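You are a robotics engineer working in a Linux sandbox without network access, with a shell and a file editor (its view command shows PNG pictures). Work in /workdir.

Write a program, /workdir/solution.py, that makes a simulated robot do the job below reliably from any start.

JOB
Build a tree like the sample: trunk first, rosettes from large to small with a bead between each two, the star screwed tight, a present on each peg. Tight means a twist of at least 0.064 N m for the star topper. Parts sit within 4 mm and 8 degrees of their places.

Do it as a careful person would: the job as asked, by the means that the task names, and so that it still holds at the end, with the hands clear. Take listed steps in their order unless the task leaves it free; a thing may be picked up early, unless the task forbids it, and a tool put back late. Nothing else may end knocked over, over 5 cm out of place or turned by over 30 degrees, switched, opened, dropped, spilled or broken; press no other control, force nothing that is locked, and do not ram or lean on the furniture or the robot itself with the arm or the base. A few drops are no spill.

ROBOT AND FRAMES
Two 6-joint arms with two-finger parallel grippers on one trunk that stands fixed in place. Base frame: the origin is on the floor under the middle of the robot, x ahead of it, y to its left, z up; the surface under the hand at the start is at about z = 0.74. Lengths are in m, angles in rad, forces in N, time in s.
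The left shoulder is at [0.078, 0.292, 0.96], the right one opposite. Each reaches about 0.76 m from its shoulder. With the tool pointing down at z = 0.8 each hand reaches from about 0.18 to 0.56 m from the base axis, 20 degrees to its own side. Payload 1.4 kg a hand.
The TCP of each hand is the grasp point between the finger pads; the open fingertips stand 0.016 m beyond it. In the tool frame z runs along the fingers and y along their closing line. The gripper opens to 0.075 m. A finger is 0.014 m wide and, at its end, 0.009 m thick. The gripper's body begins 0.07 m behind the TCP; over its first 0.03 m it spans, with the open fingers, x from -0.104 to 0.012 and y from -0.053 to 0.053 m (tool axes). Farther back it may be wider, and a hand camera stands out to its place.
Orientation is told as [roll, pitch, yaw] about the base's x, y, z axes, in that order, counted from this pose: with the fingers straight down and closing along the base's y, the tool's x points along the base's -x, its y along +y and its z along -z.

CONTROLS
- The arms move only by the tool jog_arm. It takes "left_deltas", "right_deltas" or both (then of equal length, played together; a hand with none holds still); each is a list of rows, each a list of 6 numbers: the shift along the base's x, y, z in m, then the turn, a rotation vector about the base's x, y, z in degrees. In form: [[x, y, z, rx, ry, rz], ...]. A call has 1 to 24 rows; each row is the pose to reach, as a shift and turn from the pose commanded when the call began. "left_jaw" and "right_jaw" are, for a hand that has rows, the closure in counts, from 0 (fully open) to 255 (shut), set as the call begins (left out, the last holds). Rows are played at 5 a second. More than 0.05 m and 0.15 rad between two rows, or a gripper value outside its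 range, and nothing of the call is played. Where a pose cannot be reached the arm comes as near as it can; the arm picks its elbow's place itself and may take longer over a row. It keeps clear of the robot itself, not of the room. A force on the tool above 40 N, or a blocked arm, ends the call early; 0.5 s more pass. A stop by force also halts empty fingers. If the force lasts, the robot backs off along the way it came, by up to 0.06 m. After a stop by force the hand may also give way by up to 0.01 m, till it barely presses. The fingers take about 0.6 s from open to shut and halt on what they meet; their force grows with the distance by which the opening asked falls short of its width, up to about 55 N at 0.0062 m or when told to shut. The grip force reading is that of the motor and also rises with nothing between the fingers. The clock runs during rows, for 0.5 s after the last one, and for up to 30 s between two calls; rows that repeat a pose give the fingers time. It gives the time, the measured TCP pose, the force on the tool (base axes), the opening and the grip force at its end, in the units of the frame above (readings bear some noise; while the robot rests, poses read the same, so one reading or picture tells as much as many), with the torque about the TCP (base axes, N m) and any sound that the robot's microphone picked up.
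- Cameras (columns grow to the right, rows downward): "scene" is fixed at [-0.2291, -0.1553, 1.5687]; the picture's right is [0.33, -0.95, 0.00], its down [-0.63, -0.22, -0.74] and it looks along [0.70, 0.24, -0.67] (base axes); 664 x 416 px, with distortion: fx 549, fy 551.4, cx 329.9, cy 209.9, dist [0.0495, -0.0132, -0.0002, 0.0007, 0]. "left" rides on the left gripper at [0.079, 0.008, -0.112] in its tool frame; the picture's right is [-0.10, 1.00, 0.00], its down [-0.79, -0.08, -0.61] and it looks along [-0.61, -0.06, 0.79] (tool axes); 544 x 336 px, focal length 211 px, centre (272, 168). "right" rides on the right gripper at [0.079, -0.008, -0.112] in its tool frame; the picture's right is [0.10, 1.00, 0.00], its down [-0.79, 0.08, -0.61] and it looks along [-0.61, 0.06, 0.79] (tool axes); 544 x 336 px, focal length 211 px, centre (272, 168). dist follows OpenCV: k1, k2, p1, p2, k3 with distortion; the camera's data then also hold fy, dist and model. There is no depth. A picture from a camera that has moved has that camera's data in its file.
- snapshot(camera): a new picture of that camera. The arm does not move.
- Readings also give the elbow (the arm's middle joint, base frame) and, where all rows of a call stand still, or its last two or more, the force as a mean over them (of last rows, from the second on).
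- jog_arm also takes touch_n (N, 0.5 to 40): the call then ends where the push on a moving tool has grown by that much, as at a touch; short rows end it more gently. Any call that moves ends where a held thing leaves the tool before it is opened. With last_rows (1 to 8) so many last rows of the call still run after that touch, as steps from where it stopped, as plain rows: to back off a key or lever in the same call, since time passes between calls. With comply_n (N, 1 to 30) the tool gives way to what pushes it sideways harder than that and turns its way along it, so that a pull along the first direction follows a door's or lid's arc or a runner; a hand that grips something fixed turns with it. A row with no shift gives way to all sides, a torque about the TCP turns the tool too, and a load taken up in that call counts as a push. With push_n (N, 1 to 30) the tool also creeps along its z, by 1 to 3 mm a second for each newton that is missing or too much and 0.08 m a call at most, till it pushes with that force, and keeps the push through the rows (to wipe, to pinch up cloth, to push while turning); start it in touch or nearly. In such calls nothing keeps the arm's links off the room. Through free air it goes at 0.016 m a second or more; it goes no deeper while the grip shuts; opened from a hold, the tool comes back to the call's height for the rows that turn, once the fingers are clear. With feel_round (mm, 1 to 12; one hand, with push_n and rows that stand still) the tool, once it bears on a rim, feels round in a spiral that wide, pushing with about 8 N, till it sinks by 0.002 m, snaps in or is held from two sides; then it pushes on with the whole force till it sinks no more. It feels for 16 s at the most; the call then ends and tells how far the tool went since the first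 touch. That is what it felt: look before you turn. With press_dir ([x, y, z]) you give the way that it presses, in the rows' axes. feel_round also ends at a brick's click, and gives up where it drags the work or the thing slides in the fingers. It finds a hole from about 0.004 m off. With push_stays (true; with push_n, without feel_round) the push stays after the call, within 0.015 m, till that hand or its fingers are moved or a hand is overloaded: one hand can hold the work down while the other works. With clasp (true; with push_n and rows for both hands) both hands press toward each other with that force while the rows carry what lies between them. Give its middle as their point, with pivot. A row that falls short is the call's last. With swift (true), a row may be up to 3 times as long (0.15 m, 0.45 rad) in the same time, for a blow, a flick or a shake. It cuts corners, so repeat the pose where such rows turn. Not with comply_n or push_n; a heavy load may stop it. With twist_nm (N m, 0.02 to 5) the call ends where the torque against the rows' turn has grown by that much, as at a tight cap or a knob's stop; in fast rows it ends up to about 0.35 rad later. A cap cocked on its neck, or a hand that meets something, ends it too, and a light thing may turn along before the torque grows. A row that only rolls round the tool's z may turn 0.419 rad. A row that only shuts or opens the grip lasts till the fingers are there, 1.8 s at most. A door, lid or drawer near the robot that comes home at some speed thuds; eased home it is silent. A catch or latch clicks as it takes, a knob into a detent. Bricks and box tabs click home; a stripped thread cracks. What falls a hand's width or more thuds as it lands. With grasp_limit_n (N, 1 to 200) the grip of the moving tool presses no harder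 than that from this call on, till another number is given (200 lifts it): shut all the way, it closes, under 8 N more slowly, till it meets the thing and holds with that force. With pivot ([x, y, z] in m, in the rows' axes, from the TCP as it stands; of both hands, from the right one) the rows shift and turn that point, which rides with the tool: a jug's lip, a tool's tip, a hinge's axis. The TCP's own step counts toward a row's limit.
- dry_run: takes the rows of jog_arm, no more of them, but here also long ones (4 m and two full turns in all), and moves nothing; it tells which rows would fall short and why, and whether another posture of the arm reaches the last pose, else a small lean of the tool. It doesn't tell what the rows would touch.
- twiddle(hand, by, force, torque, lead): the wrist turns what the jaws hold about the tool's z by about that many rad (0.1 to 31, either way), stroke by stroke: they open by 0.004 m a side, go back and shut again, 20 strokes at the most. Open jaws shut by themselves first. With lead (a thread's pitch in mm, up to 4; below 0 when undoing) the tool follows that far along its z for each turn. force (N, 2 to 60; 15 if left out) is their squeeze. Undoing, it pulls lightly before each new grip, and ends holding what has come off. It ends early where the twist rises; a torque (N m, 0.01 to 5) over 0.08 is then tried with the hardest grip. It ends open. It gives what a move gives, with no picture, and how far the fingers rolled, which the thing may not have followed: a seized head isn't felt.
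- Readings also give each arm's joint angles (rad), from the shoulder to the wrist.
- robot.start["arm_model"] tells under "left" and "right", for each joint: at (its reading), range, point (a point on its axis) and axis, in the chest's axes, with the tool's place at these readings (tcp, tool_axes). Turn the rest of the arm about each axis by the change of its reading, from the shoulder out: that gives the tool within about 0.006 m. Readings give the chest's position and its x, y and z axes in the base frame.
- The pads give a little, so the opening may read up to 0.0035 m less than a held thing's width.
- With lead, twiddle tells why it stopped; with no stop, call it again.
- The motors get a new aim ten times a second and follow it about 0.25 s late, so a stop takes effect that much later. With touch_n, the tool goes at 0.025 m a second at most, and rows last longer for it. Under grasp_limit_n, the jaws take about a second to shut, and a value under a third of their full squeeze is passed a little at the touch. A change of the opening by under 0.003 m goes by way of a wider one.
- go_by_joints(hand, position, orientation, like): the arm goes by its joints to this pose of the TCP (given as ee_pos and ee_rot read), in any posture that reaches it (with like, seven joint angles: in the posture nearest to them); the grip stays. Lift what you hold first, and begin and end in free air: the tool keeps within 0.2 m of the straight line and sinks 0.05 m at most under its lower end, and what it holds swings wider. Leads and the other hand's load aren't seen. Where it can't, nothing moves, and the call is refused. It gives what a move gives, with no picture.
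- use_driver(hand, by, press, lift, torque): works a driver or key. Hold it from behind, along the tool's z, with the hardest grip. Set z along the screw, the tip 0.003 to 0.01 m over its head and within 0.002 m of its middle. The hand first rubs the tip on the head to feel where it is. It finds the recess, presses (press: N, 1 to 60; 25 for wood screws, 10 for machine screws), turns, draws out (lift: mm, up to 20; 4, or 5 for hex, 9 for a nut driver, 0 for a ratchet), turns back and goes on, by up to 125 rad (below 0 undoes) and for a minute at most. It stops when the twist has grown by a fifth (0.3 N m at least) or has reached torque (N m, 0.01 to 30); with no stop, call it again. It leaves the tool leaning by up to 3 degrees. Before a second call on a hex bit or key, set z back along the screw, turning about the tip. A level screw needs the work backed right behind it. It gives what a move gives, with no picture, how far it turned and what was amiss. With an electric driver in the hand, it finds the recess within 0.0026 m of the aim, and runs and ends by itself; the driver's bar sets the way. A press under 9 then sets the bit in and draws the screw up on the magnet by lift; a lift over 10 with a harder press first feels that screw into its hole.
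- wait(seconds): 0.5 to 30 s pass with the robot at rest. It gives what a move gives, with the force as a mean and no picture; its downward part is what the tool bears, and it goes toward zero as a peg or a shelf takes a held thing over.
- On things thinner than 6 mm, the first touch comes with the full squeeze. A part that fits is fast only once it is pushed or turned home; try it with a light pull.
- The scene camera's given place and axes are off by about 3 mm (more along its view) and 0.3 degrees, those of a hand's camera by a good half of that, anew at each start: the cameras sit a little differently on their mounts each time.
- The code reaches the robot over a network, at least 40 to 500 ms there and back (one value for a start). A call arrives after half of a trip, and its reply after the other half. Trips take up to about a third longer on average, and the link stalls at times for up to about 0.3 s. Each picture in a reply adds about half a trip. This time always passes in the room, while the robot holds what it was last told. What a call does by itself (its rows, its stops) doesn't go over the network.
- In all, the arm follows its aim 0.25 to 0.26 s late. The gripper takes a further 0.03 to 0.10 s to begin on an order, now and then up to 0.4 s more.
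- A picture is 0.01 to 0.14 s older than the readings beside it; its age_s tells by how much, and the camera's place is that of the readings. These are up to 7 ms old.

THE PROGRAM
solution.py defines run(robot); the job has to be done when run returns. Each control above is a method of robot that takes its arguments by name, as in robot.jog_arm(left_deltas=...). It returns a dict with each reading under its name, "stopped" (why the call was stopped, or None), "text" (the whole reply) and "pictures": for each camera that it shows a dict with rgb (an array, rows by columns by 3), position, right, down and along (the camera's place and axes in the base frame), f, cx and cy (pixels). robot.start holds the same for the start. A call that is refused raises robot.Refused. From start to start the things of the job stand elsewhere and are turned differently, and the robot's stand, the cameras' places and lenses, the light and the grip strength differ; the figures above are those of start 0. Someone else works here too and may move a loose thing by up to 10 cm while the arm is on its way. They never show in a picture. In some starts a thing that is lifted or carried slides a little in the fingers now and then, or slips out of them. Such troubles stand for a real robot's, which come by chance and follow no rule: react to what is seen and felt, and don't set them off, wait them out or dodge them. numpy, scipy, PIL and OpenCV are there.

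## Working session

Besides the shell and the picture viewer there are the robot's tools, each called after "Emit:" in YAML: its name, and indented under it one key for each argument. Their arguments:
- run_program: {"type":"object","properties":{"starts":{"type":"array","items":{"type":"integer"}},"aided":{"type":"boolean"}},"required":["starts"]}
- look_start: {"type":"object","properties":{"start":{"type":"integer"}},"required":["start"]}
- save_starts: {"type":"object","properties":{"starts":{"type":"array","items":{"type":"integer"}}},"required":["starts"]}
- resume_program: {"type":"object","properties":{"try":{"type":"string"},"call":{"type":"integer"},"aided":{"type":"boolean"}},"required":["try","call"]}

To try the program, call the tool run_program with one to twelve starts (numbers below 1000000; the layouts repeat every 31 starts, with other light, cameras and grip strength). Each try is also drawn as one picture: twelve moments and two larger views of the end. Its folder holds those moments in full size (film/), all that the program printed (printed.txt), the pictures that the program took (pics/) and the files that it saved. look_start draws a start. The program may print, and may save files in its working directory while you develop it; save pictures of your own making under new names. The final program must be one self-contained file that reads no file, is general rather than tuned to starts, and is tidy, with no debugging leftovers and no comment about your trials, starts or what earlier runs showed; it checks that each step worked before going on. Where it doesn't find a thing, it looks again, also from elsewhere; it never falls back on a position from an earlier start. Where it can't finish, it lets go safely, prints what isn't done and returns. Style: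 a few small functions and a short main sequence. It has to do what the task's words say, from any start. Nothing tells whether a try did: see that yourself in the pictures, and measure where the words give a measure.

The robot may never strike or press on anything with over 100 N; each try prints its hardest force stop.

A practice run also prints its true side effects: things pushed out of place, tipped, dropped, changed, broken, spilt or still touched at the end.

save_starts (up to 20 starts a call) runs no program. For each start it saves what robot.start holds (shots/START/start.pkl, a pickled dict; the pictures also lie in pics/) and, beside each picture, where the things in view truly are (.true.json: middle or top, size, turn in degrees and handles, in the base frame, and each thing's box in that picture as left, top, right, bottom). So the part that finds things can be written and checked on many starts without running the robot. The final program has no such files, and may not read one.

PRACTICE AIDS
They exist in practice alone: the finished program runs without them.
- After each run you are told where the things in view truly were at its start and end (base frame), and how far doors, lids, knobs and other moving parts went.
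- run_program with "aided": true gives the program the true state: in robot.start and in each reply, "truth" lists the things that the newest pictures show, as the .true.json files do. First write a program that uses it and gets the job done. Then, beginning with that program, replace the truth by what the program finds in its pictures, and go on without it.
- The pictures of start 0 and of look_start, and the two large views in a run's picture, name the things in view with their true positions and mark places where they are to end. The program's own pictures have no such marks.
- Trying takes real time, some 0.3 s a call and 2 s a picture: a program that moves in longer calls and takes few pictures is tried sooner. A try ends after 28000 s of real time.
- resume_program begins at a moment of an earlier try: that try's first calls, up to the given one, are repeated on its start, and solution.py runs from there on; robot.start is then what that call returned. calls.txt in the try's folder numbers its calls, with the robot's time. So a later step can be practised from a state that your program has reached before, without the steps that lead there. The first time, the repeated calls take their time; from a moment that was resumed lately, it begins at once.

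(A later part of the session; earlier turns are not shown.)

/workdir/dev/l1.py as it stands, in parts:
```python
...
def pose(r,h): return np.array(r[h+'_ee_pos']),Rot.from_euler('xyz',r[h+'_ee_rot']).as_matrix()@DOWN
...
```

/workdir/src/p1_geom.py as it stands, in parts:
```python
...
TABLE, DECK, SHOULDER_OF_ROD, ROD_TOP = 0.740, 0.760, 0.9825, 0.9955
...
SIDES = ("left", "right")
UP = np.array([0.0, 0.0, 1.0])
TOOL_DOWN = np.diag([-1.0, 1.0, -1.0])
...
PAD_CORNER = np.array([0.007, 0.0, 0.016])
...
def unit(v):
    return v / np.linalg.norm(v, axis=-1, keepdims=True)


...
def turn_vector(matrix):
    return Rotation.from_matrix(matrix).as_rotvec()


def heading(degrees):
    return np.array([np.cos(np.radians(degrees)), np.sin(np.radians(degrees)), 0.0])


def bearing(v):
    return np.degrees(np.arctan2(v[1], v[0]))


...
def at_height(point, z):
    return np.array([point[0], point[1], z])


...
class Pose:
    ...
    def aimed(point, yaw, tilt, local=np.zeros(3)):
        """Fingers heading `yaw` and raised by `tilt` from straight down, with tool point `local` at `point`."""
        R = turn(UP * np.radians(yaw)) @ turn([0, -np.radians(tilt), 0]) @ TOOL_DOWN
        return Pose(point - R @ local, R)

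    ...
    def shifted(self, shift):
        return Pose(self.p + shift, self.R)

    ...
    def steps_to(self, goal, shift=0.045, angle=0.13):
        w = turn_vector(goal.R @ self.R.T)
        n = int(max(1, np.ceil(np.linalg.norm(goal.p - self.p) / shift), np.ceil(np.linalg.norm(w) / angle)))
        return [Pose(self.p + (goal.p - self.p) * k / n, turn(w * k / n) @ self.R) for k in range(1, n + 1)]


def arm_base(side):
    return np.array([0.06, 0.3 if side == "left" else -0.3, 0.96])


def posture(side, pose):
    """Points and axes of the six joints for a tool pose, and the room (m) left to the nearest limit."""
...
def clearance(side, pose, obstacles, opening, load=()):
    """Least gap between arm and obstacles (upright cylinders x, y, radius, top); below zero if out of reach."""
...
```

View /workdir/dev/a.png

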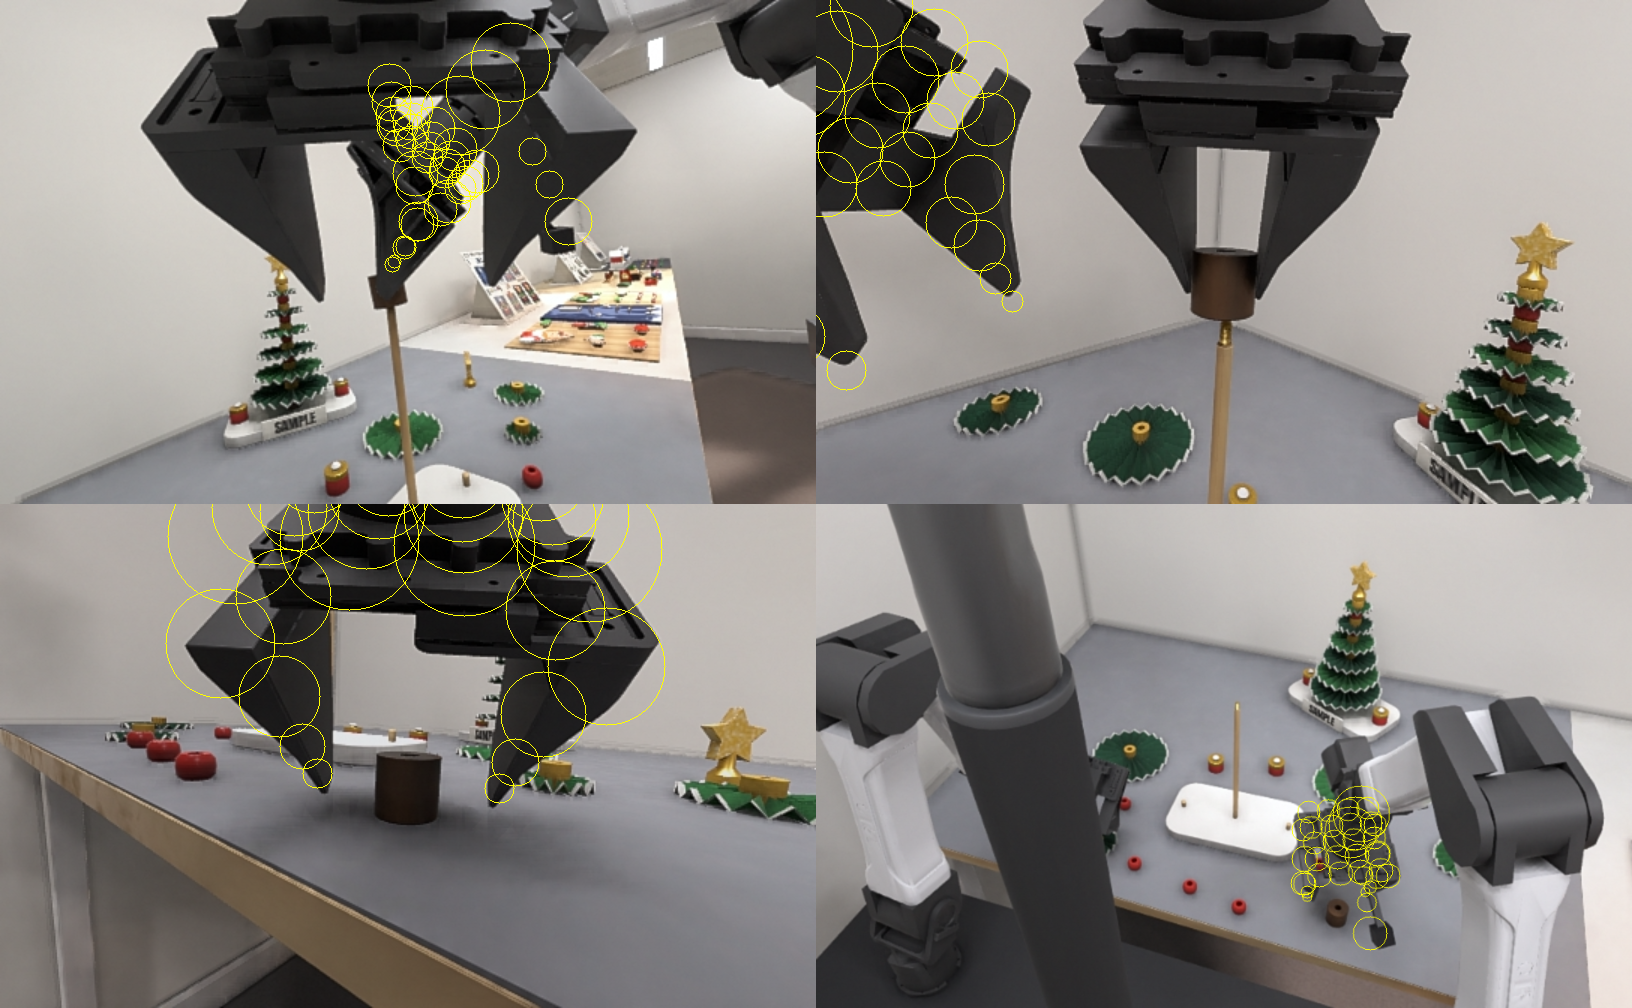

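```bash
cd /workdir; cat > dev/e5.py <<'E'
import pickle
class Rig0:
    def __init__(s,robot):
        s.r=robot; s.last=robot.start; s.cmd={h:s.read(h) for h in SIDES}; s.shots=[]; s.log=[]
    def read(s,h):
        return Pose(np.array(s.last[h+'_ee_pos']),Rotation.from_euler('xyz',s.last[h+'_ee_rot']).as_matrix()@TOOL_DOWN)
    def play(s,paths,**k):
        rows={}
        for h,P in paths.items():
            c=s.cmd[h];rows[h]=[]
            for g in P: rows[h]+=c.steps_to(g); c=g
        n=max(map(len,rows.values()))
        for h in rows: rows[h]+=[rows[h][-1]]*(n-len(rows[h]))
        for i in range(0,n,24):
            a={h+'_deltas':[np.r_[g.p-s.cmd[h].p,np.degrees(turn_vector(g.R@s.cmd[h].R.T))].tolist() for g in rows[h][i:i+24]] for h in rows}
            s.last=s.r.jog_arm(**a,**k)
            if s.last['stopped']: print('STOP',s.last['stopped'])
            for h in rows: s.cmd[h]=rows[h][i:i+24][-1]
        print(s.last['time'],[((s.read(h).p-s.cmd[h].p)*1000).round(1).tolist() for h in SIDES],s.last.get('heard'))
    def snap(s,c,tag):
        r=s.r.snapshot(camera=c)
        s.shots.append(dict(cam=c,tag=tag,pic=r['pictures'][c],truth=r['truth'],state={a:b for a,b in s.last.items() if a not in('pictures','truth','text')}))
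def run(robot):
    g=Rig0(robot); sg={'left':1,'right':-1}
    for i,(x,y,z,yaw,tilt) in enumerate([(0.27,0.13,1.04,-5,8),(0.32,0.36,1.05,5,22),(0.34,0.15,1.06,-15,33)]):
        g.play({h:([g.cmd[h].shifted(UP*(1.02-g.cmd[h].p[2]))] if i==0 else [])+[Pose.aimed(np.array([x,y*sg[h],z]),yaw*sg[h],tilt)] for h in SIDES},left_jaw=255,right_jaw=255)
        for h in SIDES: g.snap(h,'survey')
        if i==1: g.snap('scene','survey')
    T={}
    for s in g.shots:
        for t in s['truth']: T[(t['name'],tuple(t['centre']))]=t
    T=list(T.values()); rod=np.array([t for t in T if t['name']=='tree stand'][0]['centre'])
    obs=np.array([[*t['centre'][:2],t['size'][0]/2,t['foot_top_z'][1]] for t in T if t['name']!='tree stand']+[[*rod[:2],.02,1.0]])
    def target(h,name,k):
        best=[]
        for t in T:
            if t['name'] not in name: continue
            c=np.array(t['centre']); b=bearing(c-arm_base(h))
            for dy in (0,20,-20):
                P=Pose.aimed(at_height(c,t['foot_top_z'][1]+0.04)-0.02*heading(b+dy),b+dy,45,PAD_CORNER)
                if clearance(h,P,obs,0.05)>0.025 and c[1]*sg[h]>-0.08: best.append(P); break
        return best[k%len(best)] if best else None
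    for name,k in [(('spacer bead','tree trunk'),0),(('paper rosette',),0),(('round present','star topper'),-1),(('paper rosette',),-1)]:
        paths={}
        for h in SIDES:
            P=target(h,name,k)
            if P is None or (paths and np.linalg.norm(paths['left'][-1].p-P.p)<0.22): continue
            def high(Q):
                v=at_height(Q.p-arm_base(h),0); r=np.linalg.norm(v)
                return Pose(at_height(arm_base(h)+v/r*min(r,0.36),1.0),Q.R)
            paths[h]=[high(g.cmd[h]),high(P),P.shifted(UP*0.03),P]
        for h in SIDES:
            if h not in paths: paths[h]=[high(g.cmd[h]),Pose.aimed(np.array([.33,.25*sg[h],1.0]),0,40)]
        g.play(paths,left_jaw=85,right_jaw=85)
        for h in SIDES: g.snap(h,'pre')
    g.play({h:[g.cmd[h].shifted(UP*0.03),Pose(np.array([.36,.25*sg[h],1.03]),g.cmd[h].R)] for h in SIDES})
    for h in SIDES:
        o=[x for x in SIDES if x!=h][0]; b=bearing(rod-arm_base(h)); bo=b+80*sg[h]
        P=Pose.aimed(at_height(rod,ROD_TOP+0.035),b,52,PAD_CORNER)
        O=Pose.aimed(at_height(rod,1.0)-0.14*heading(bo),bo,55)
        print(posture(h,P)[2],posture(o,O)[2])
        if h=='right': g.play({o:[g.cmd[o].shifted(-0.1*heading(g.cmd[o].yaw)),O]})
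        g.play({h:[P.shifted(-0.1*heading(b)),P],o:[O]},**{h+'_jaw':180,o+'_jaw':0})
        for x in SIDES: g.snap(x,'rod' if x==h else 'watch')
    pickle.dump(g.shots,open('shots.pkl','wb'))
E
cat src/p1_geom.py dev/e5.py > solution.py
```

```text
(no output)
```

Emit:
run_program:
  starts: [3,5,7,8]
  aided: true

```text
start 3: the program ran to its end; ended at 30 s after 30 calls; force stops 0; side effects: none; picture: runs/007_start3/film.png
truly, at the start (base frame, m): tree stand middle [0.512, 0.064, 0.868], turned -89.0 degrees; tree trunk middle [0.404, -0.089, 0.754], turned -60.0 degrees; paper rosette middle [0.693, 0.281, 0.749], turned -89.0 degrees; spacer bead middle [0.389, 0.191, 0.748], turned -88.0 degrees; paper rosette middle [0.606, -0.146, 0.749], turned -93.0 degrees; spacer bead middle [0.491, 0.226, 0.748], turned -88.0 degrees; paper rosette middle [0.458, 0.427, 0.749], turned -72.0 degrees; spacer bead middle [0.395, 0.119, 0.748], turned -102.0 degrees; paper rosette middle [0.614, -0.283, 0.749], turned 74.0 degrees; spacer bead middle [0.387, 0.071, 0.748], turned -96.0 degrees; paper rosette middle [0.554, 0.289, 0.749], turned -91.0 degrees; spacer bead middle [0.392, -0.014, 0.748], turned -105.0 degrees; paper rosette middle [0.5, -0.135, 0.749], turned -90.0 degrees; round present middle [0.56, 0.211, 0.755], turned -121.0 degrees; round present middle [0.614, -0.016, 0.755], turned -42.0 degrees; star topper middle [0.427, -0.157, 0.774], turned -23.0 degrees
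truly, at the end (base frame, m): tree stand middle [0.512, 0.064, 0.868], turned -89.0 degrees; tree trunk middle [0.404, -0.089, 0.754], turned -60.0 degrees; paper rosette middle [0.693, 0.281, 0.749], turned -89.0 degrees; spacer bead middle [0.389, 0.191, 0.748], turned -88.0 degrees; paper rosette middle [0.606, -0.146, 0.749], turned -93.0 degrees; spacer bead middle [0.491, 0.226, 0.748], turned -88.0 degrees; paper rosette middle [0.458, 0.427, 0.749], turned -72.0 degrees; spacer bead middle [0.395, 0.119, 0.748], turned -102.0 degrees; paper rosette middle [0.614, -0.283, 0.749], turned 74.0 degrees; spacer bead middle [0.387, 0.071, 0.748], turned -96.0 degrees; paper rosette middle [0.554, 0.289, 0.749], turned -91.0 degrees; spacer bead middle [0.392, -0.014, 0.748], turned -105.0 degrees; paper rosette middle [0.5, -0.135, 0.749], turned -90.0 degrees; round present middle [0.56, 0.211, 0.755], turned -121.0 degrees; round present middle [0.614, -0.016, 0.755], turned -42.0 degrees; star topper middle [0.427, -0.157, 0.774], turned -23.0 degrees
2.2 [[0.6, -2.0, -1.0], [0.1, -2.4, -2.3]] None
4.4 [[-2.4, 1.5, 0.3], [0.5, -2.3, -1.9]] None
6.5 [[-2.0, -0.9, 0.5], [-4.0, 0.2, -2.4]] None
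9.3 [[-0.2, 2.7, 1.7], [-0.9, -1.2, 1.5]] None
13.5 [[-2.5, -2.1, 4.5], [2.5, 2.5, 4.4]] None
17.4 [[0.7, -3.2, 3.0], [1.9, -3.1, -0.1]] None
21.0 [[0.9, -0.2, -1.0], [3.4, -2.1, 0.1]] None
23.6 [[-1.9, -3.3, -4.4], [-1.1, 0.8, 1.7]] None
0.09893665604836344 0.17582756338545386
25.6 [[-1.6, 0.9, 0.7], [-0.7, -3.4, -0.5]] None
0.042814673151537974 0.1751781037539796
27.6 [[0.8, 2.8, 0.2], [-1.2, -1.4, 0.4]] None
29.2 [[0.6, 2.6, 0.3], [-0.3, -0.2, 2.2]] None

start 5: the program ran to its end; ended at 38 s after 30 calls; force stops 0; side effects: none; picture: runs/007_start5/film.png
truly, at the start (base frame, m): tree stand middle [0.612, 0.012, 0.868], turned -86.0 degrees; tree trunk middle [0.499, -0.105, 0.754], turned -95.0 degrees; paper rosette middle [0.706, 0.245, 0.749], turned -105.0 degrees; spacer bead middle [0.482, 0.154, 0.748], turned 16.0 degrees; paper rosette middle [0.723, -0.218, 0.749], turned -67.0 degrees; spacer bead middle [0.486, 0.084, 0.748], turned -90.0 degrees; paper rosette middle [0.521, 0.372, 0.749], turned -147.0 degrees; spacer bead middle [0.505, -0.04, 0.748], turned -180.0 degrees; paper rosette middle [0.561, -0.317, 0.749], turned -113.0 degrees; spacer bead middle [0.466, 0.036, 0.748], turned -102.0 degrees; paper rosette middle [0.5, 0.245, 0.749], turned -89.0 degrees; spacer bead middle [0.432, -0.052, 0.748], turned -86.0 degrees; paper rosette middle [0.474, -0.186, 0.749], turned -112.0 degrees; round present middle [0.722, 0.055, 0.755], turned -88.0 degrees; round present middle [0.729, -0.005, 0.755], turned -100.0 degrees; star topper middle [0.447, -0.359, 0.774], turned 51.0 degrees
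truly, at the end (base frame, m): tree stand middle [0.612, 0.012, 0.868], turned -86.0 degrees; tree trunk middle [0.499, -0.105, 0.754], turned -95.0 degrees; paper rosette middle [0.706, 0.245, 0.749], turned -105.0 degrees; spacer bead middle [0.482, 0.154, 0.748], turned 16.0 degrees; paper rosette middle [0.723, -0.218, 0.749], turned -67.0 degrees; spacer bead middle [0.486, 0.084, 0.748], turned -90.0 degrees; paper rosette middle [0.521, 0.372, 0.749], turned -147.0 degrees; paper rosette middle [0.561, -0.317, 0.749], turned -113.0 degrees; paper rosette middle [0.5, 0.245, 0.749], turned -89.0 degrees; paper rosette middle [0.474, -0.186, 0.749], turned -112.0 degrees; round present middle [0.722, 0.055, 0.755], turned -88.0 degrees; round present middle [0.729, -0.005, 0.755], turned -100.0 degrees; star topper middle [0.447, -0.359, 0.774], turned 51.0 degrees; sample tree middle [0.962, -0.039, 0.897], turned -118.0 degrees
2.5 [[1.8, -1.4, -1.1], [-1.0, 1.0, -0.9]] None
5.4 [[-1.4, 0.1, 0.4], [-1.8, 0.6, 0.2]] None
8.6 [[1.4, -0.4, -1.4], [-1.0, -2.3, -1.9]] None
12.3 [[0.1, 0.4, 2.4], [0.9, 3.4, 1.7]] None
17.4 [[0.3, -1.6, 3.8], [0.6, 0.9, 5.5]] None
22.0 [[1.7, 1.6, -0.3], [1.1, 0.2, 1.1]] None
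26.1 [[1.4, 0.6, 2.7], [0.1, 1.7, 4.1]] None
29.0 [[-0.6, 0.8, -3.3], [2.4, 0.9, -0.1]] None
0.007425655192210723 0.11199389530534448
31.7 [[-1.4, -0.0, -0.8], [-1.9, -2.5, 1.1]] None
-0.0023454817587853505 0.12110589332098737
34.7 [[-0.4, -0.7, 4.9], [-1.9, -2.2, 1.2]] None
37.0 [[-0.6, -0.6, 4.6], [-2.0, -1.6, -6.6]] None

start 7: the program ran to its end; ended at 35 s after 30 calls; force stops 0; side effects: none; picture: runs/007_start7/film.png
truly, at the start (base frame, m): tree stand middle [0.468, 0.079, 0.868], turned -89.0 degrees; tree trunk middle [0.367, -0.138, 0.754], turned -59.0 degrees; paper rosette middle [0.638, 0.25, 0.749], turned -106.0 degrees; spacer bead middle [0.327, 0.229, 0.748], turned -76.0 degrees; paper rosette middle [0.573, -0.118, 0.749], turned -83.0 degrees; spacer bead middle [0.368, 0.171, 0.748], turned -45.0 degrees; paper rosette middle [0.519, 0.417, 0.749], turned -13.0 degrees; spacer bead middle [0.371, 0.115, 0.748], turned -94.0 degrees; paper rosette middle [0.504, -0.323, 0.749], turned -88.0 degrees; spacer bead middle [0.338, 0.021, 0.748], turned -88.0 degrees; paper rosette middle [0.477, 0.264, 0.749], turned -87.0 degrees; spacer bead middle [0.332, -0.068, 0.748], turned -78.0 degrees; paper rosette middle [0.441, -0.097, 0.749], turned -81.0 degrees; round present middle [0.572, 0.117, 0.755], turned -54.0 degrees; round present middle [0.652, 0.127, 0.755], turned 53.0 degrees; star topper middle [0.352, -0.297, 0.774], turned -22.0 degrees
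truly, at the end (base frame, m): tree stand middle [0.468, 0.079, 0.868], turned -89.0 degrees; tree trunk middle [0.367, -0.138, 0.754], turned -59.0 degrees; paper rosette middle [0.638, 0.25, 0.749], turned -106.0 degrees; spacer bead middle [0.327, 0.229, 0.748], turned -76.0 degrees; paper rosette middle [0.573, -0.118, 0.749], turned -83.0 degrees; spacer bead middle [0.368, 0.171, 0.748], turned -45.0 degrees; paper rosette middle [0.519, 0.417, 0.749], turned -13.0 degrees; spacer bead middle [0.371, 0.115, 0.748], turned -94.0 degrees; paper rosette middle [0.504, -0.323, 0.749], turned -88.0 degrees; spacer bead middle [0.338, 0.021, 0.748], turned -88.0 degrees; paper rosette middle [0.477, 0.264, 0.749], turned -87.0 degrees; spacer bead middle [0.332, -0.068, 0.748], turned -78.0 degrees; paper rosette middle [0.441, -0.097, 0.749], turned -81.0 degrees; round present middle [0.572, 0.117, 0.755], turned -54.0 degrees; round present middle [0.652, 0.127, 0.755], turned 53.0 degrees; star topper middle [0.352, -0.297, 0.774], turned -22.0 degrees
1.9 [[1.1, -2.9, 0.0], [-0.5, 0.6, -1.6]] None
4.7 [[-2.1, 1.0, 0.7], [-1.1, -0.3, 0.5]] None
7.6 [[-2.1, -3.7, -0.4], [-3.7, 1.6, -1.6]] None
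10.9 [[2.6, -1.0, 37.7], [0.4, -1.4, 32.8]] None
15.5 [[0.6, -1.5, 37.0], [2.4, 2.1, 35.2]] None
20.4 [[3.9, -0.2, 37.5], [0.1, -0.4, 32.2]] None
24.8 [[0.7, -0.2, 41.0], [0.4, -1.6, 33.2]] None
28.0 [[-3.2, 2.4, 35.8], [-4.0, 2.6, 27.2]] None
0.13294652187496636 0.19700033454697521
30.1 [[-0.9, 4.0, 37.8], [-0.9, -5.7, 26.8]] None
0.06195956059984742 0.13940959060510566
32.8 [[0.7, -0.2, 37.1], [-0.9, -5.6, 26.8]] None
34.5 [[-0.2, -0.2, 36.4], [-1.4, -2.3, 29.3]] None

start 8: the program ran to its end; ended at 29 s after 30 calls; force stops 0; side effects: none; picture: runs/007_start8/film.png
truly, at the start (base frame, m): tree stand middle [0.519, -0.103, 0.868], turned -90.0 degrees; tree trunk middle [0.406, -0.237, 0.754], turned 120.0 degrees; paper rosette middle [0.644, 0.149, 0.749], turned -87.0 degrees; spacer bead middle [0.414, 0.054, 0.748], turned -92.0 degrees; paper rosette middle [0.653, -0.3, 0.749], turned -86.0 degrees; spacer bead middle [0.487, 0.044, 0.748], turned -71.0 degrees; paper rosette middle [0.442, 0.285, 0.749], turned -25.0 degrees; spacer bead middle [0.397, -0.051, 0.748], turned 18.0 degrees; paper rosette middle [0.503, -0.479, 0.749], turned -117.0 degrees; spacer bead middle [0.382, -0.13, 0.748], turned -102.0 degrees; paper rosette middle [0.454, 0.129, 0.749], turned -73.0 degrees; spacer bead middle [0.428, -0.107, 0.748], turned -85.0 degrees; paper rosette middle [0.544, -0.275, 0.749], turned -94.0 degrees; round present middle [0.648, -0.04, 0.755], turned 151.0 degrees; round present middle [0.637, -0.142, 0.755], turned -115.0 degrees; star topper middle [0.639, -0.444, 0.774], turned 142.0 degrees
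truly, at the end (base frame, m): tree stand middle [0.519, -0.103, 0.868], turned -90.0 degrees; tree trunk middle [0.406, -0.237, 0.754], turned 120.0 degrees; paper rosette middle [0.644, 0.149, 0.749], turned -87.0 degrees; paper rosette middle [0.653, -0.3, 0.749], turned -86.0 degrees; paper rosette middle [0.442, 0.285, 0.749], turned -25.0 degrees; spacer bead middle [0.397, -0.051, 0.748], turned 18.0 degrees; paper rosette middle [0.503, -0.479, 0.749], turned -117.0 degrees; spacer bead middle [0.382, -0.13, 0.748], turned -102.0 degrees; paper rosette middle [0.524, 0.193, 0.749], turned -74.0 degrees; spacer bead middle [0.428, -0.107, 0.748], turned -85.0 degrees; paper rosette middle [0.544, -0.275, 0.749], turned -94.0 degrees; round present middle [0.648, -0.04, 0.755], turned 151.0 degrees; round present middle [0.637, -0.142, 0.755], turned -115.0 degrees; star topper middle [0.639, -0.444, 0.774], turned 142.0 degrees; sample tree middle [0.866, -0.153, 0.897], turned -124.0 degrees
1.6 [[-3.6, -0.4, -1.9], [-2.6, 4.0, 1.5]] None
3.5 [[-1.9, 0.5, -1.3], [-3.1, -0.9, -1.8]] None
5.4 [[-0.6, 0.5, 1.4], [0.3, -0.3, 0.0]] None
8.3 [[1.3, -0.8, 3.5], [-0.8, 2.0, 2.9]] None
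12.1 [[-0.7, -1.1, 5.2], [1.1, 2.3, 3.6]] None
16.6 [[-4.9, 3.3, -3.5], [-0.8, -0.7, 0.2]] None
20.6 [[1.4, 1.0, 5.0], [1.3, -0.1, 3.8]] None
22.7 [[-1.6, -0.1, -1.5], [-0.8, 0.0, -4.7]] None
0.017415199947185045 0.1670097167344597
25.3 [[0.1, 3.3, 0.6], [0.7, -1.0, 1.2]] None
0.10685631464749829 0.14873940189084378
27.2 [[-2.8, -0.6, -0.7], [0.7, -1.0, 1.1]] None
29.0 [[-3.1, -0.6, -1.0], [1.4, 0.6, 1.4]] None
```

```bash
cd /workdir; ls -la --time-style=full-iso runs/007_start*/film.png runs/007_start*/solution.py runs/007_start*/shots.pkl| cut -c40-; sed -n 10,16p runs/007_start7/calls.txt; python3 - <<'E'
import pickle,cv2,numpy as np
ims=[]
for s in [3,5,7,8]:
    S=pickle.load(open(f'runs/007_start{s}/shots.pkl','rb'))
    for i in [0,2,3,5]:
        ims.append(cv2.resize(S[i]['pic']['rgb'][::-1,::-1,::-1],None,fx=.9,fy=.9,interpolation=cv2.INTER_AREA))
    if s==7: print(S[7]['state'])
cv2.imwrite('dev/a.png',np.vstack([np.hstack(ims[i:i+4]) for i in range(0,len(ims),4)]))
E
```

```text
01-01 00:00:00.000000000 +0000 runs/007_start3/film.png
12-21 07:40:55.779273447 +0000 runs/007_start3/shots.pkl
12-21 07:40:02.373854497 +0000 runs/007_start3/solution.py
01-01 00:00:00.000000000 +0000 runs/007_start5/film.png
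12-21 07:40:59.091273561 +0000 runs/007_start5/shots.pkl
12-21 07:40:01.241947542 +0000 runs/007_start5/solution.py
01-01 00:00:00.000000000 +0000 runs/007_start7/film.png
12-21 07:40:56.107273459 +0000 runs/007_start7/shots.pkl
12-21 07:40:02.969284394 +0000 runs/007_start7/solution.py
01-01 00:00:00.000000000 +0000 runs/007_start8/film.png
12-21 07:40:55.051273422 +0000 runs/007_start8/shots.pkl
12-21 07:40:02.486861364 +0000 runs/007_start8/solution.py
10 8.2 s snapshot
11 10.9 s jog_arm
12 11.2 s snapshot
13 11.6 s snapshot
14 15.5 s jog_arm
15 15.8 s snapshot
16 16.2 s snapshot
{'stopped': None, 'time': 10.9, 'left_ee_pos': [0.3041, 0.2348, 0.85], 'left_ee_rot': [0.005, -0.794, -0.267], 'left_wrist_force': [-0.8, 0.5, 1.3], 'left_wrist_torque': [0.0, 0.06, -0.01], 'left_gripper_width': 0.0504, 'left_grip_force': 0.1, 'left_joint angles': [0.264, -0.433, 0.0, 2.88, -0.099, 1.574, -0.003], 'left_elbow': [-0.0265, 0.323, 1.2009], 'left hand out of reach, approached as far as the arm can': "row 9 (row 9: the arm would meet the robot's body; short by 0.006 m and 0.0 rad)", 'right_ee_pos': [0.3441, -0.1517, 0.8571], 'right_ee_rot': [0.002, -0.789, 0.478], 'right_wrist_force': [2.2, 1.6, -0.7], 'right_wrist_torque': [-0.01, 0.02, -0.02], 'right_gripper_width': 0.0499, 'right_grip_force': 0.0, 'right_joint angles': [0.482, -0.115, 0.0, 2.637, -0.171, 1.571, 0.002], 'right_elbow': [0.0509, -0.3034, 1.2243], "left joints allow a turn about the tool's z of": [1.745, -1.745], "right joints allow a turn about the tool's z of": [2.094, -2.094], 'chest position': [0.0, 0.0, 0.96], 'chest axes': [[1.0, 0.0, 0.0], [0.0, 1.0, 0.0], [0.0, 0.0, 1.0]]}
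```

View /workdir/dev/a.png

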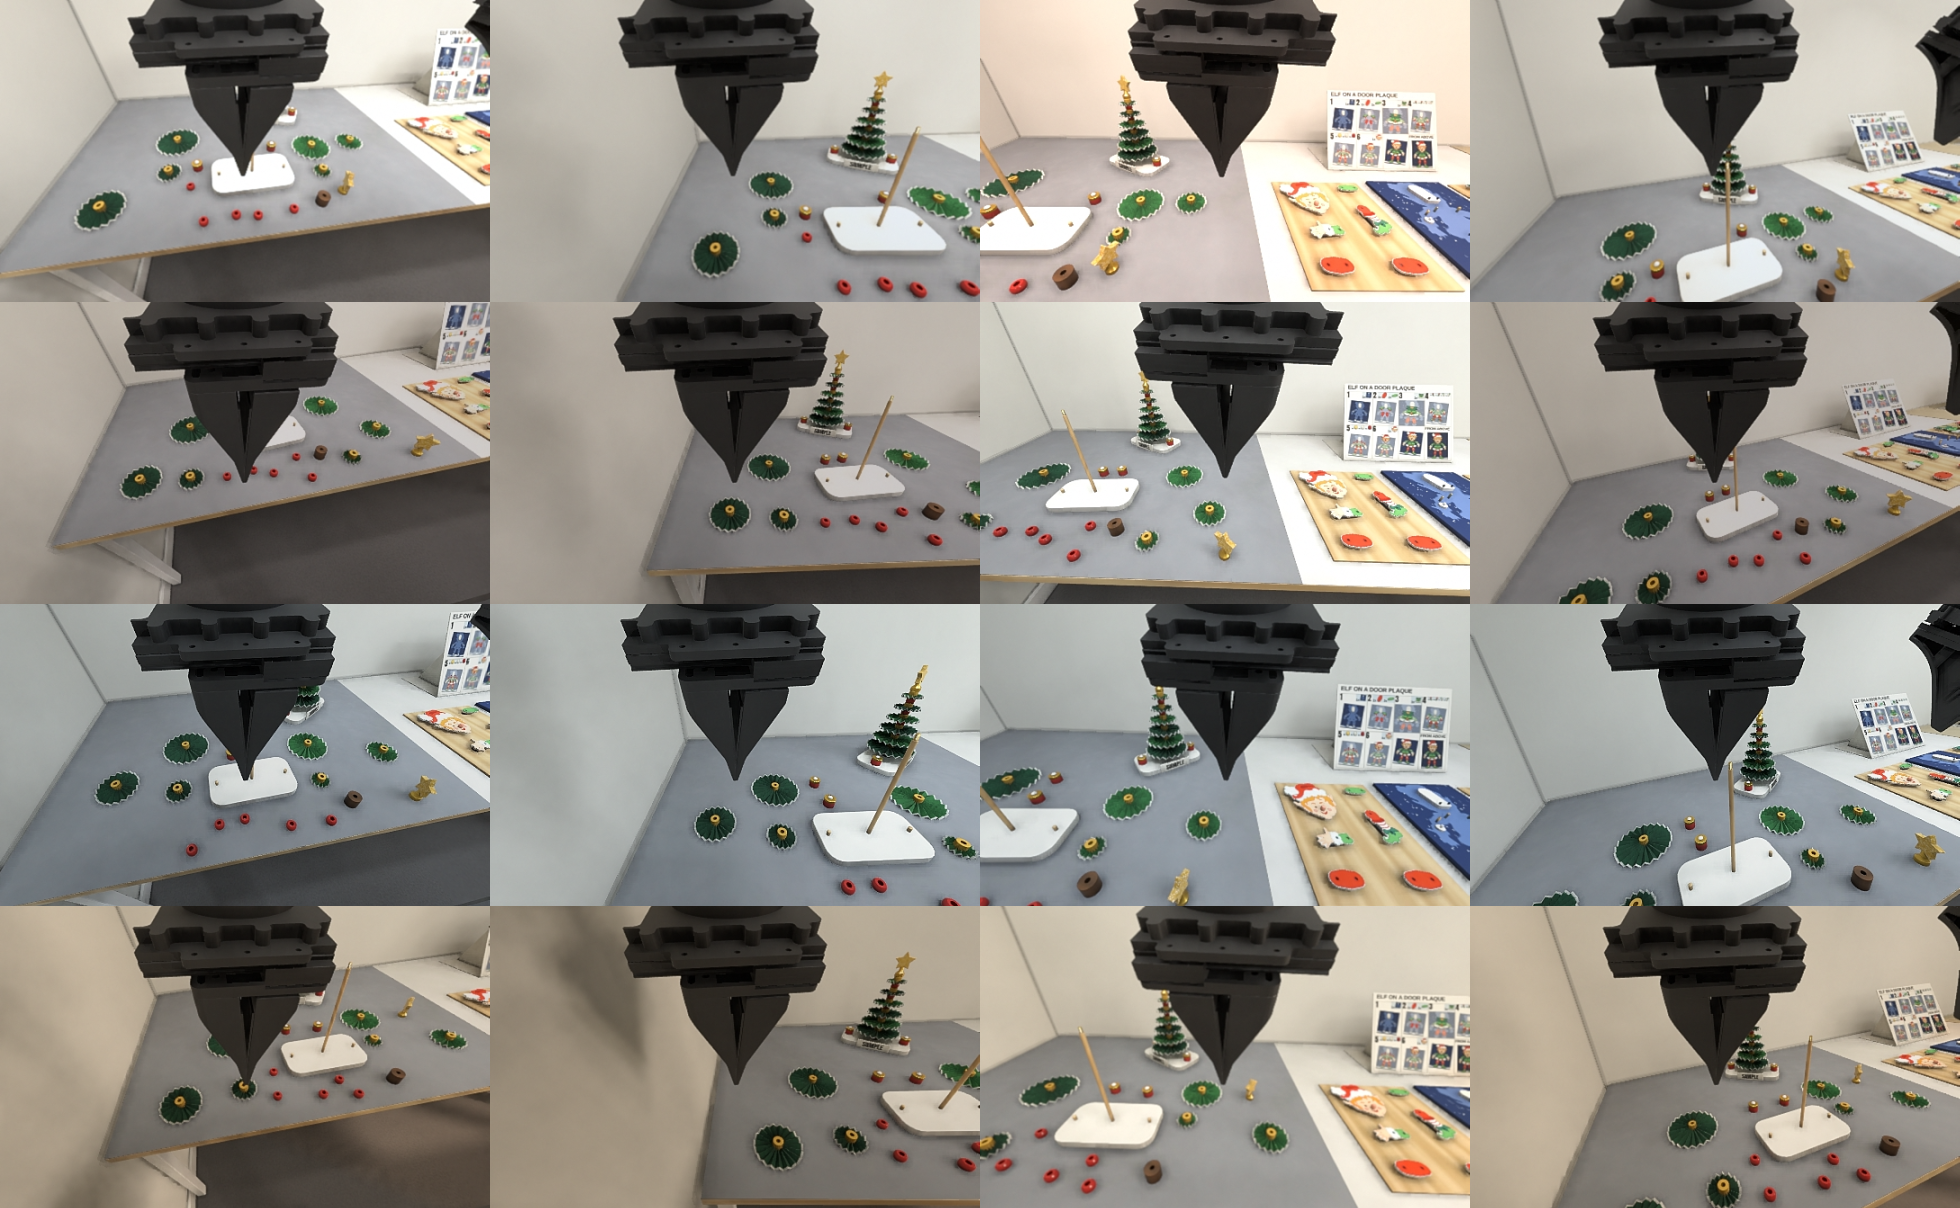

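```bash
cd /workdir
cat > dev/c1.py <<'E'
import pickle,cv2,numpy as np
def chroma(rgb):
    L=np.log(rgb.astype(np.float32)+6)
    a=L[...,0]-L[...,1]; b=L[...,1]-L[...,2]
    m=(rgb.min(2)>70)&(rgb.max(2)<250)
    return a-np.median(a[m]),b-np.median(b[m]),L.mean(2)
out=[]
for s in [3,5,7,8]:
    S=pickle.load(open(f'runs/007_start{s}/shots.pkl','rb'))
    for idx in ([0,1,2,3,5,6],[7,8,9,10,11,12,13,14]):
      im=np.zeros((450,450,3),np.uint8)
      for i in idx:
        rgb=S[i]['pic']['rgb']; a,b,l=chroma(rgb)
        g=cv2.morphologyEx(rgb,cv2.MORPH_GRADIENT,np.ones((3,3),np.uint8)).max(2)<30
        if S[i]['cam']=='right': g[:,:150]=0
        else: g[:,:60]=0
        u=np.clip((a[g]*130+190).astype(int),0,449);v=np.clip((330-b[g]*190).astype(int),0,449)
        im[v,u]=rgb[g][:,::-1]
      for x in np.arange(-1,2.1,.5): cv2.line(im,(int(x*130+190),0),(int(x*130+190),450),(70,70,70)); cv2.putText(im,str(x),(int(x*130+190),445),0,.4,(255,255,255))
      for y in np.arange(-.5,1.6,.5): cv2.line(im,(0,int(330-y*190)),(450,int(330-y*190)),(70,70,70)); cv2.putText(im,str(y),(0,int(330-y*190)),0,.4,(255,255,255))
      out.append(im)
cv2.imwrite('dev/a.png',np.vstack([np.hstack(out[0::2]),np.hstack(out[1::2])]))
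E
python3 dev/c1.py
```

```text
(no output)
```

View /workdir/dev/a.png

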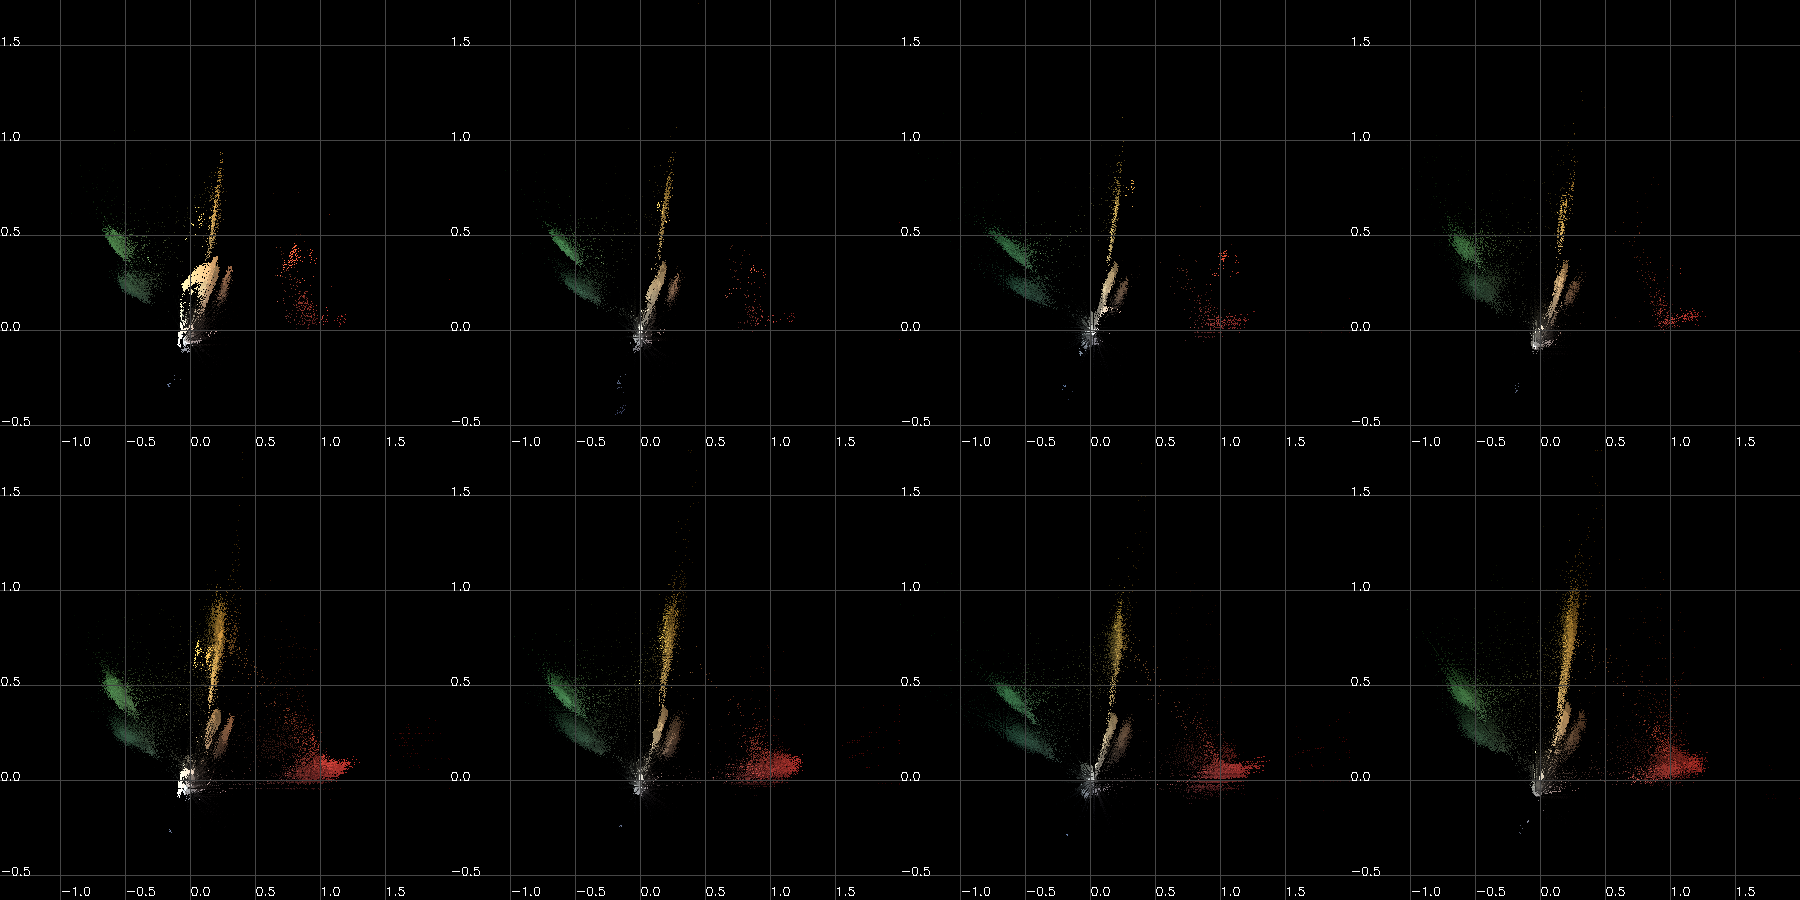

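```bash
cd /workdir; cat > src/p2_pic.py <<'E'


# Hue range (degrees) and least saturation of each material, in log ratios of red, green and blue.
COLOURS = {"red": (-15, 22, 0.40), "brown": (22, 50, 0.17), "wood": (48, 76, 0.17),
           "gold": (62, 92, 0.40), "brass": (52, 92, 0.22), "green": (112, 178, 0.22)}


class Picture:
    """One camera picture with white-balanced colour classes and the camera's pose."""

    def __init__(self, name, data, tool=None):
        self.name, self.tool = name, tool
        self.rgb = data["rgb"].astype(np.float32)
        axes = np.column_stack([data["right"], data["down"], data["along"]])
        self.read = self.pose = Pose(np.array(data["position"]), Rotation.from_matrix(axes).as_matrix())
        self.f = np.array([data["f"], data.get("fy", data["f"])])
        self.centre = np.array([data["cx"], data["cy"]]) - 0.5
        self.dist = np.array(data.get("dist", np.zeros(5)), float)
        logs = np.log(self.rgb + 6)
        ratios = logs[..., :2] - logs[..., 1:]
        plain = (self.rgb.min(2) > 70) & (self.rgb.max(2) < 250)
        ratios -= np.median(ratios[plain], axis=0)
        self.saturation = np.hypot(ratios[..., 0], ratios[..., 1])
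        self.hue = np.degrees(np.arctan2(ratios[..., 1], ratios[..., 0]))
        self.light = self.rgb.mean(2) / np.median(self.rgb[plain])
        self.dark = (self.light < 0.5) & (self.saturation < 0.15)

    def colour(self, *names):
        """How much each pixel looks like one of these materials, from 0 to 1."""
        shares = [np.clip(np.minimum(self.hue - low, high - self.hue) / 8 + 0.5, 0, 1)
                  * np.clip((self.saturation / least - 1) * 1.5 + 0.5, 0, 1)
                  for low, high, least in (COLOURS[name] for name in names)]
        return np.minimum(sum(shares), 1) * (self.light > 0.05)

    def project(self, points, pose=None):
        local = (pose or self.pose).local(points)
        flat = local[..., :2] / np.maximum(local[..., 2:], 1e-3)
        r2 = (flat ** 2).sum(-1, keepdims=True)
        return flat * (1 + self.dist[0] * r2 + self.dist[1] * r2 ** 2) * self.f + self.centre

    def rays(self, pixels):
        flat = (np.asarray(pixels, float) - self.centre) / self.f
        r2 = (flat ** 2).sum(-1, keepdims=True)
        flat = flat / (1 + self.dist[0] * r2 + self.dist[1] * r2 ** 2)
        return unit(np.concatenate([flat, np.ones_like(r2)], axis=-1)) @ self.pose.R.T

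    def on_plane(self, pixels, z):
        rays = self.rays(pixels)
        return self.pose.p + rays * (z - self.pose.p[2]) / np.minimum(rays[..., 2:], -1e-3)

    def scale(self, point):
        """Pixels per metre at a point."""
        return self.f[0] / max(self.pose.local(point)[2], 1e-3)

    def shows(self, points, margin=3):
        pixels = self.project(points)
        return ((pixels > margin) & (pixels < np.array(self.light.shape[::-1]) - 1 - margin)).all(-1)


def sample(image, pixels):
    pixels = np.asarray(pixels, np.float32)
    flat = pixels.reshape(-1, pixels.shape[-2], 2)
    values = cv2.remap(image.astype(np.float32), flat[..., 0], flat[..., 1], cv2.INTER_LINEAR)
    return values.reshape(pixels.shape[:-1] + image.shape[2:])
E
cat > dev/lib.py <<'E'
import glob,pickle,sys,os
def load(upto=9):
    g={}
    src=''.join(open(f).read() for f in sorted(glob.glob('/workdir/src/p*.py')) if int(os.path.basename(f)[1])<=upto)
    import types; m=types.ModuleType('sol'); sys.modules['sol']=m
    open('/tmp/sol_dev.py','w').write(src)
    exec(compile(src,'/tmp/sol_dev.py','exec'),m.__dict__); return m.__dict__
import numpy as np,cv2
np.set_printoptions(precision=4,suppress=True,linewidth=200)
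def tile(ims,nc,f='/workdir/dev/a.png'):
    ims=list(ims); h=max(i.shape[0] for i in ims); w=max(i.shape[1] for i in ims)
    ims=[np.pad(i,((0,h-i.shape[0]),(0,w-i.shape[1]),(0,0))) for i in ims]
    while len(ims)%nc: ims.append(np.zeros_like(ims[0]))
    cv2.imwrite(f,np.vstack([np.hstack(ims[i:i+nc]) for i in range(0,len(ims),nc)]))
E
cat > dev/c2.py <<'E'
from lib import *
globals().update(load(2))
ims=[]
for s,idx in [(3,[3,7,10,16]),(8,[2,8,11,17])]:
    S=pickle.load(open(f'runs/007_start{s}/shots.pkl','rb'))
    row=[];row2=[]
    for i in idx:
        p=Picture(S[i]['cam'],S[i]['pic']); m=np.zeros(p.rgb.shape)
        for n,c in [('red',(0,0,255)),('brown',(255,0,255)),('wood',(255,200,0)),('gold',(0,255,255)),('green',(0,200,0))]:
            w=p.colour(n)[...,None]; m=m*(1-w)+w*np.array(c)
        m[p.dark]=70
        row.append(p.rgb[::-1,::-1,::-1].astype(np.uint8)); row2.append(m[::-1,::-1].astype(np.uint8))
    ims+=row+row2
tile([cv2.resize(i,None,fx=.9,fy=.9,interpolation=cv2.INTER_AREA) for i in ims],4)
E
python3 dev/c2.py
```

```text
(no output)
```

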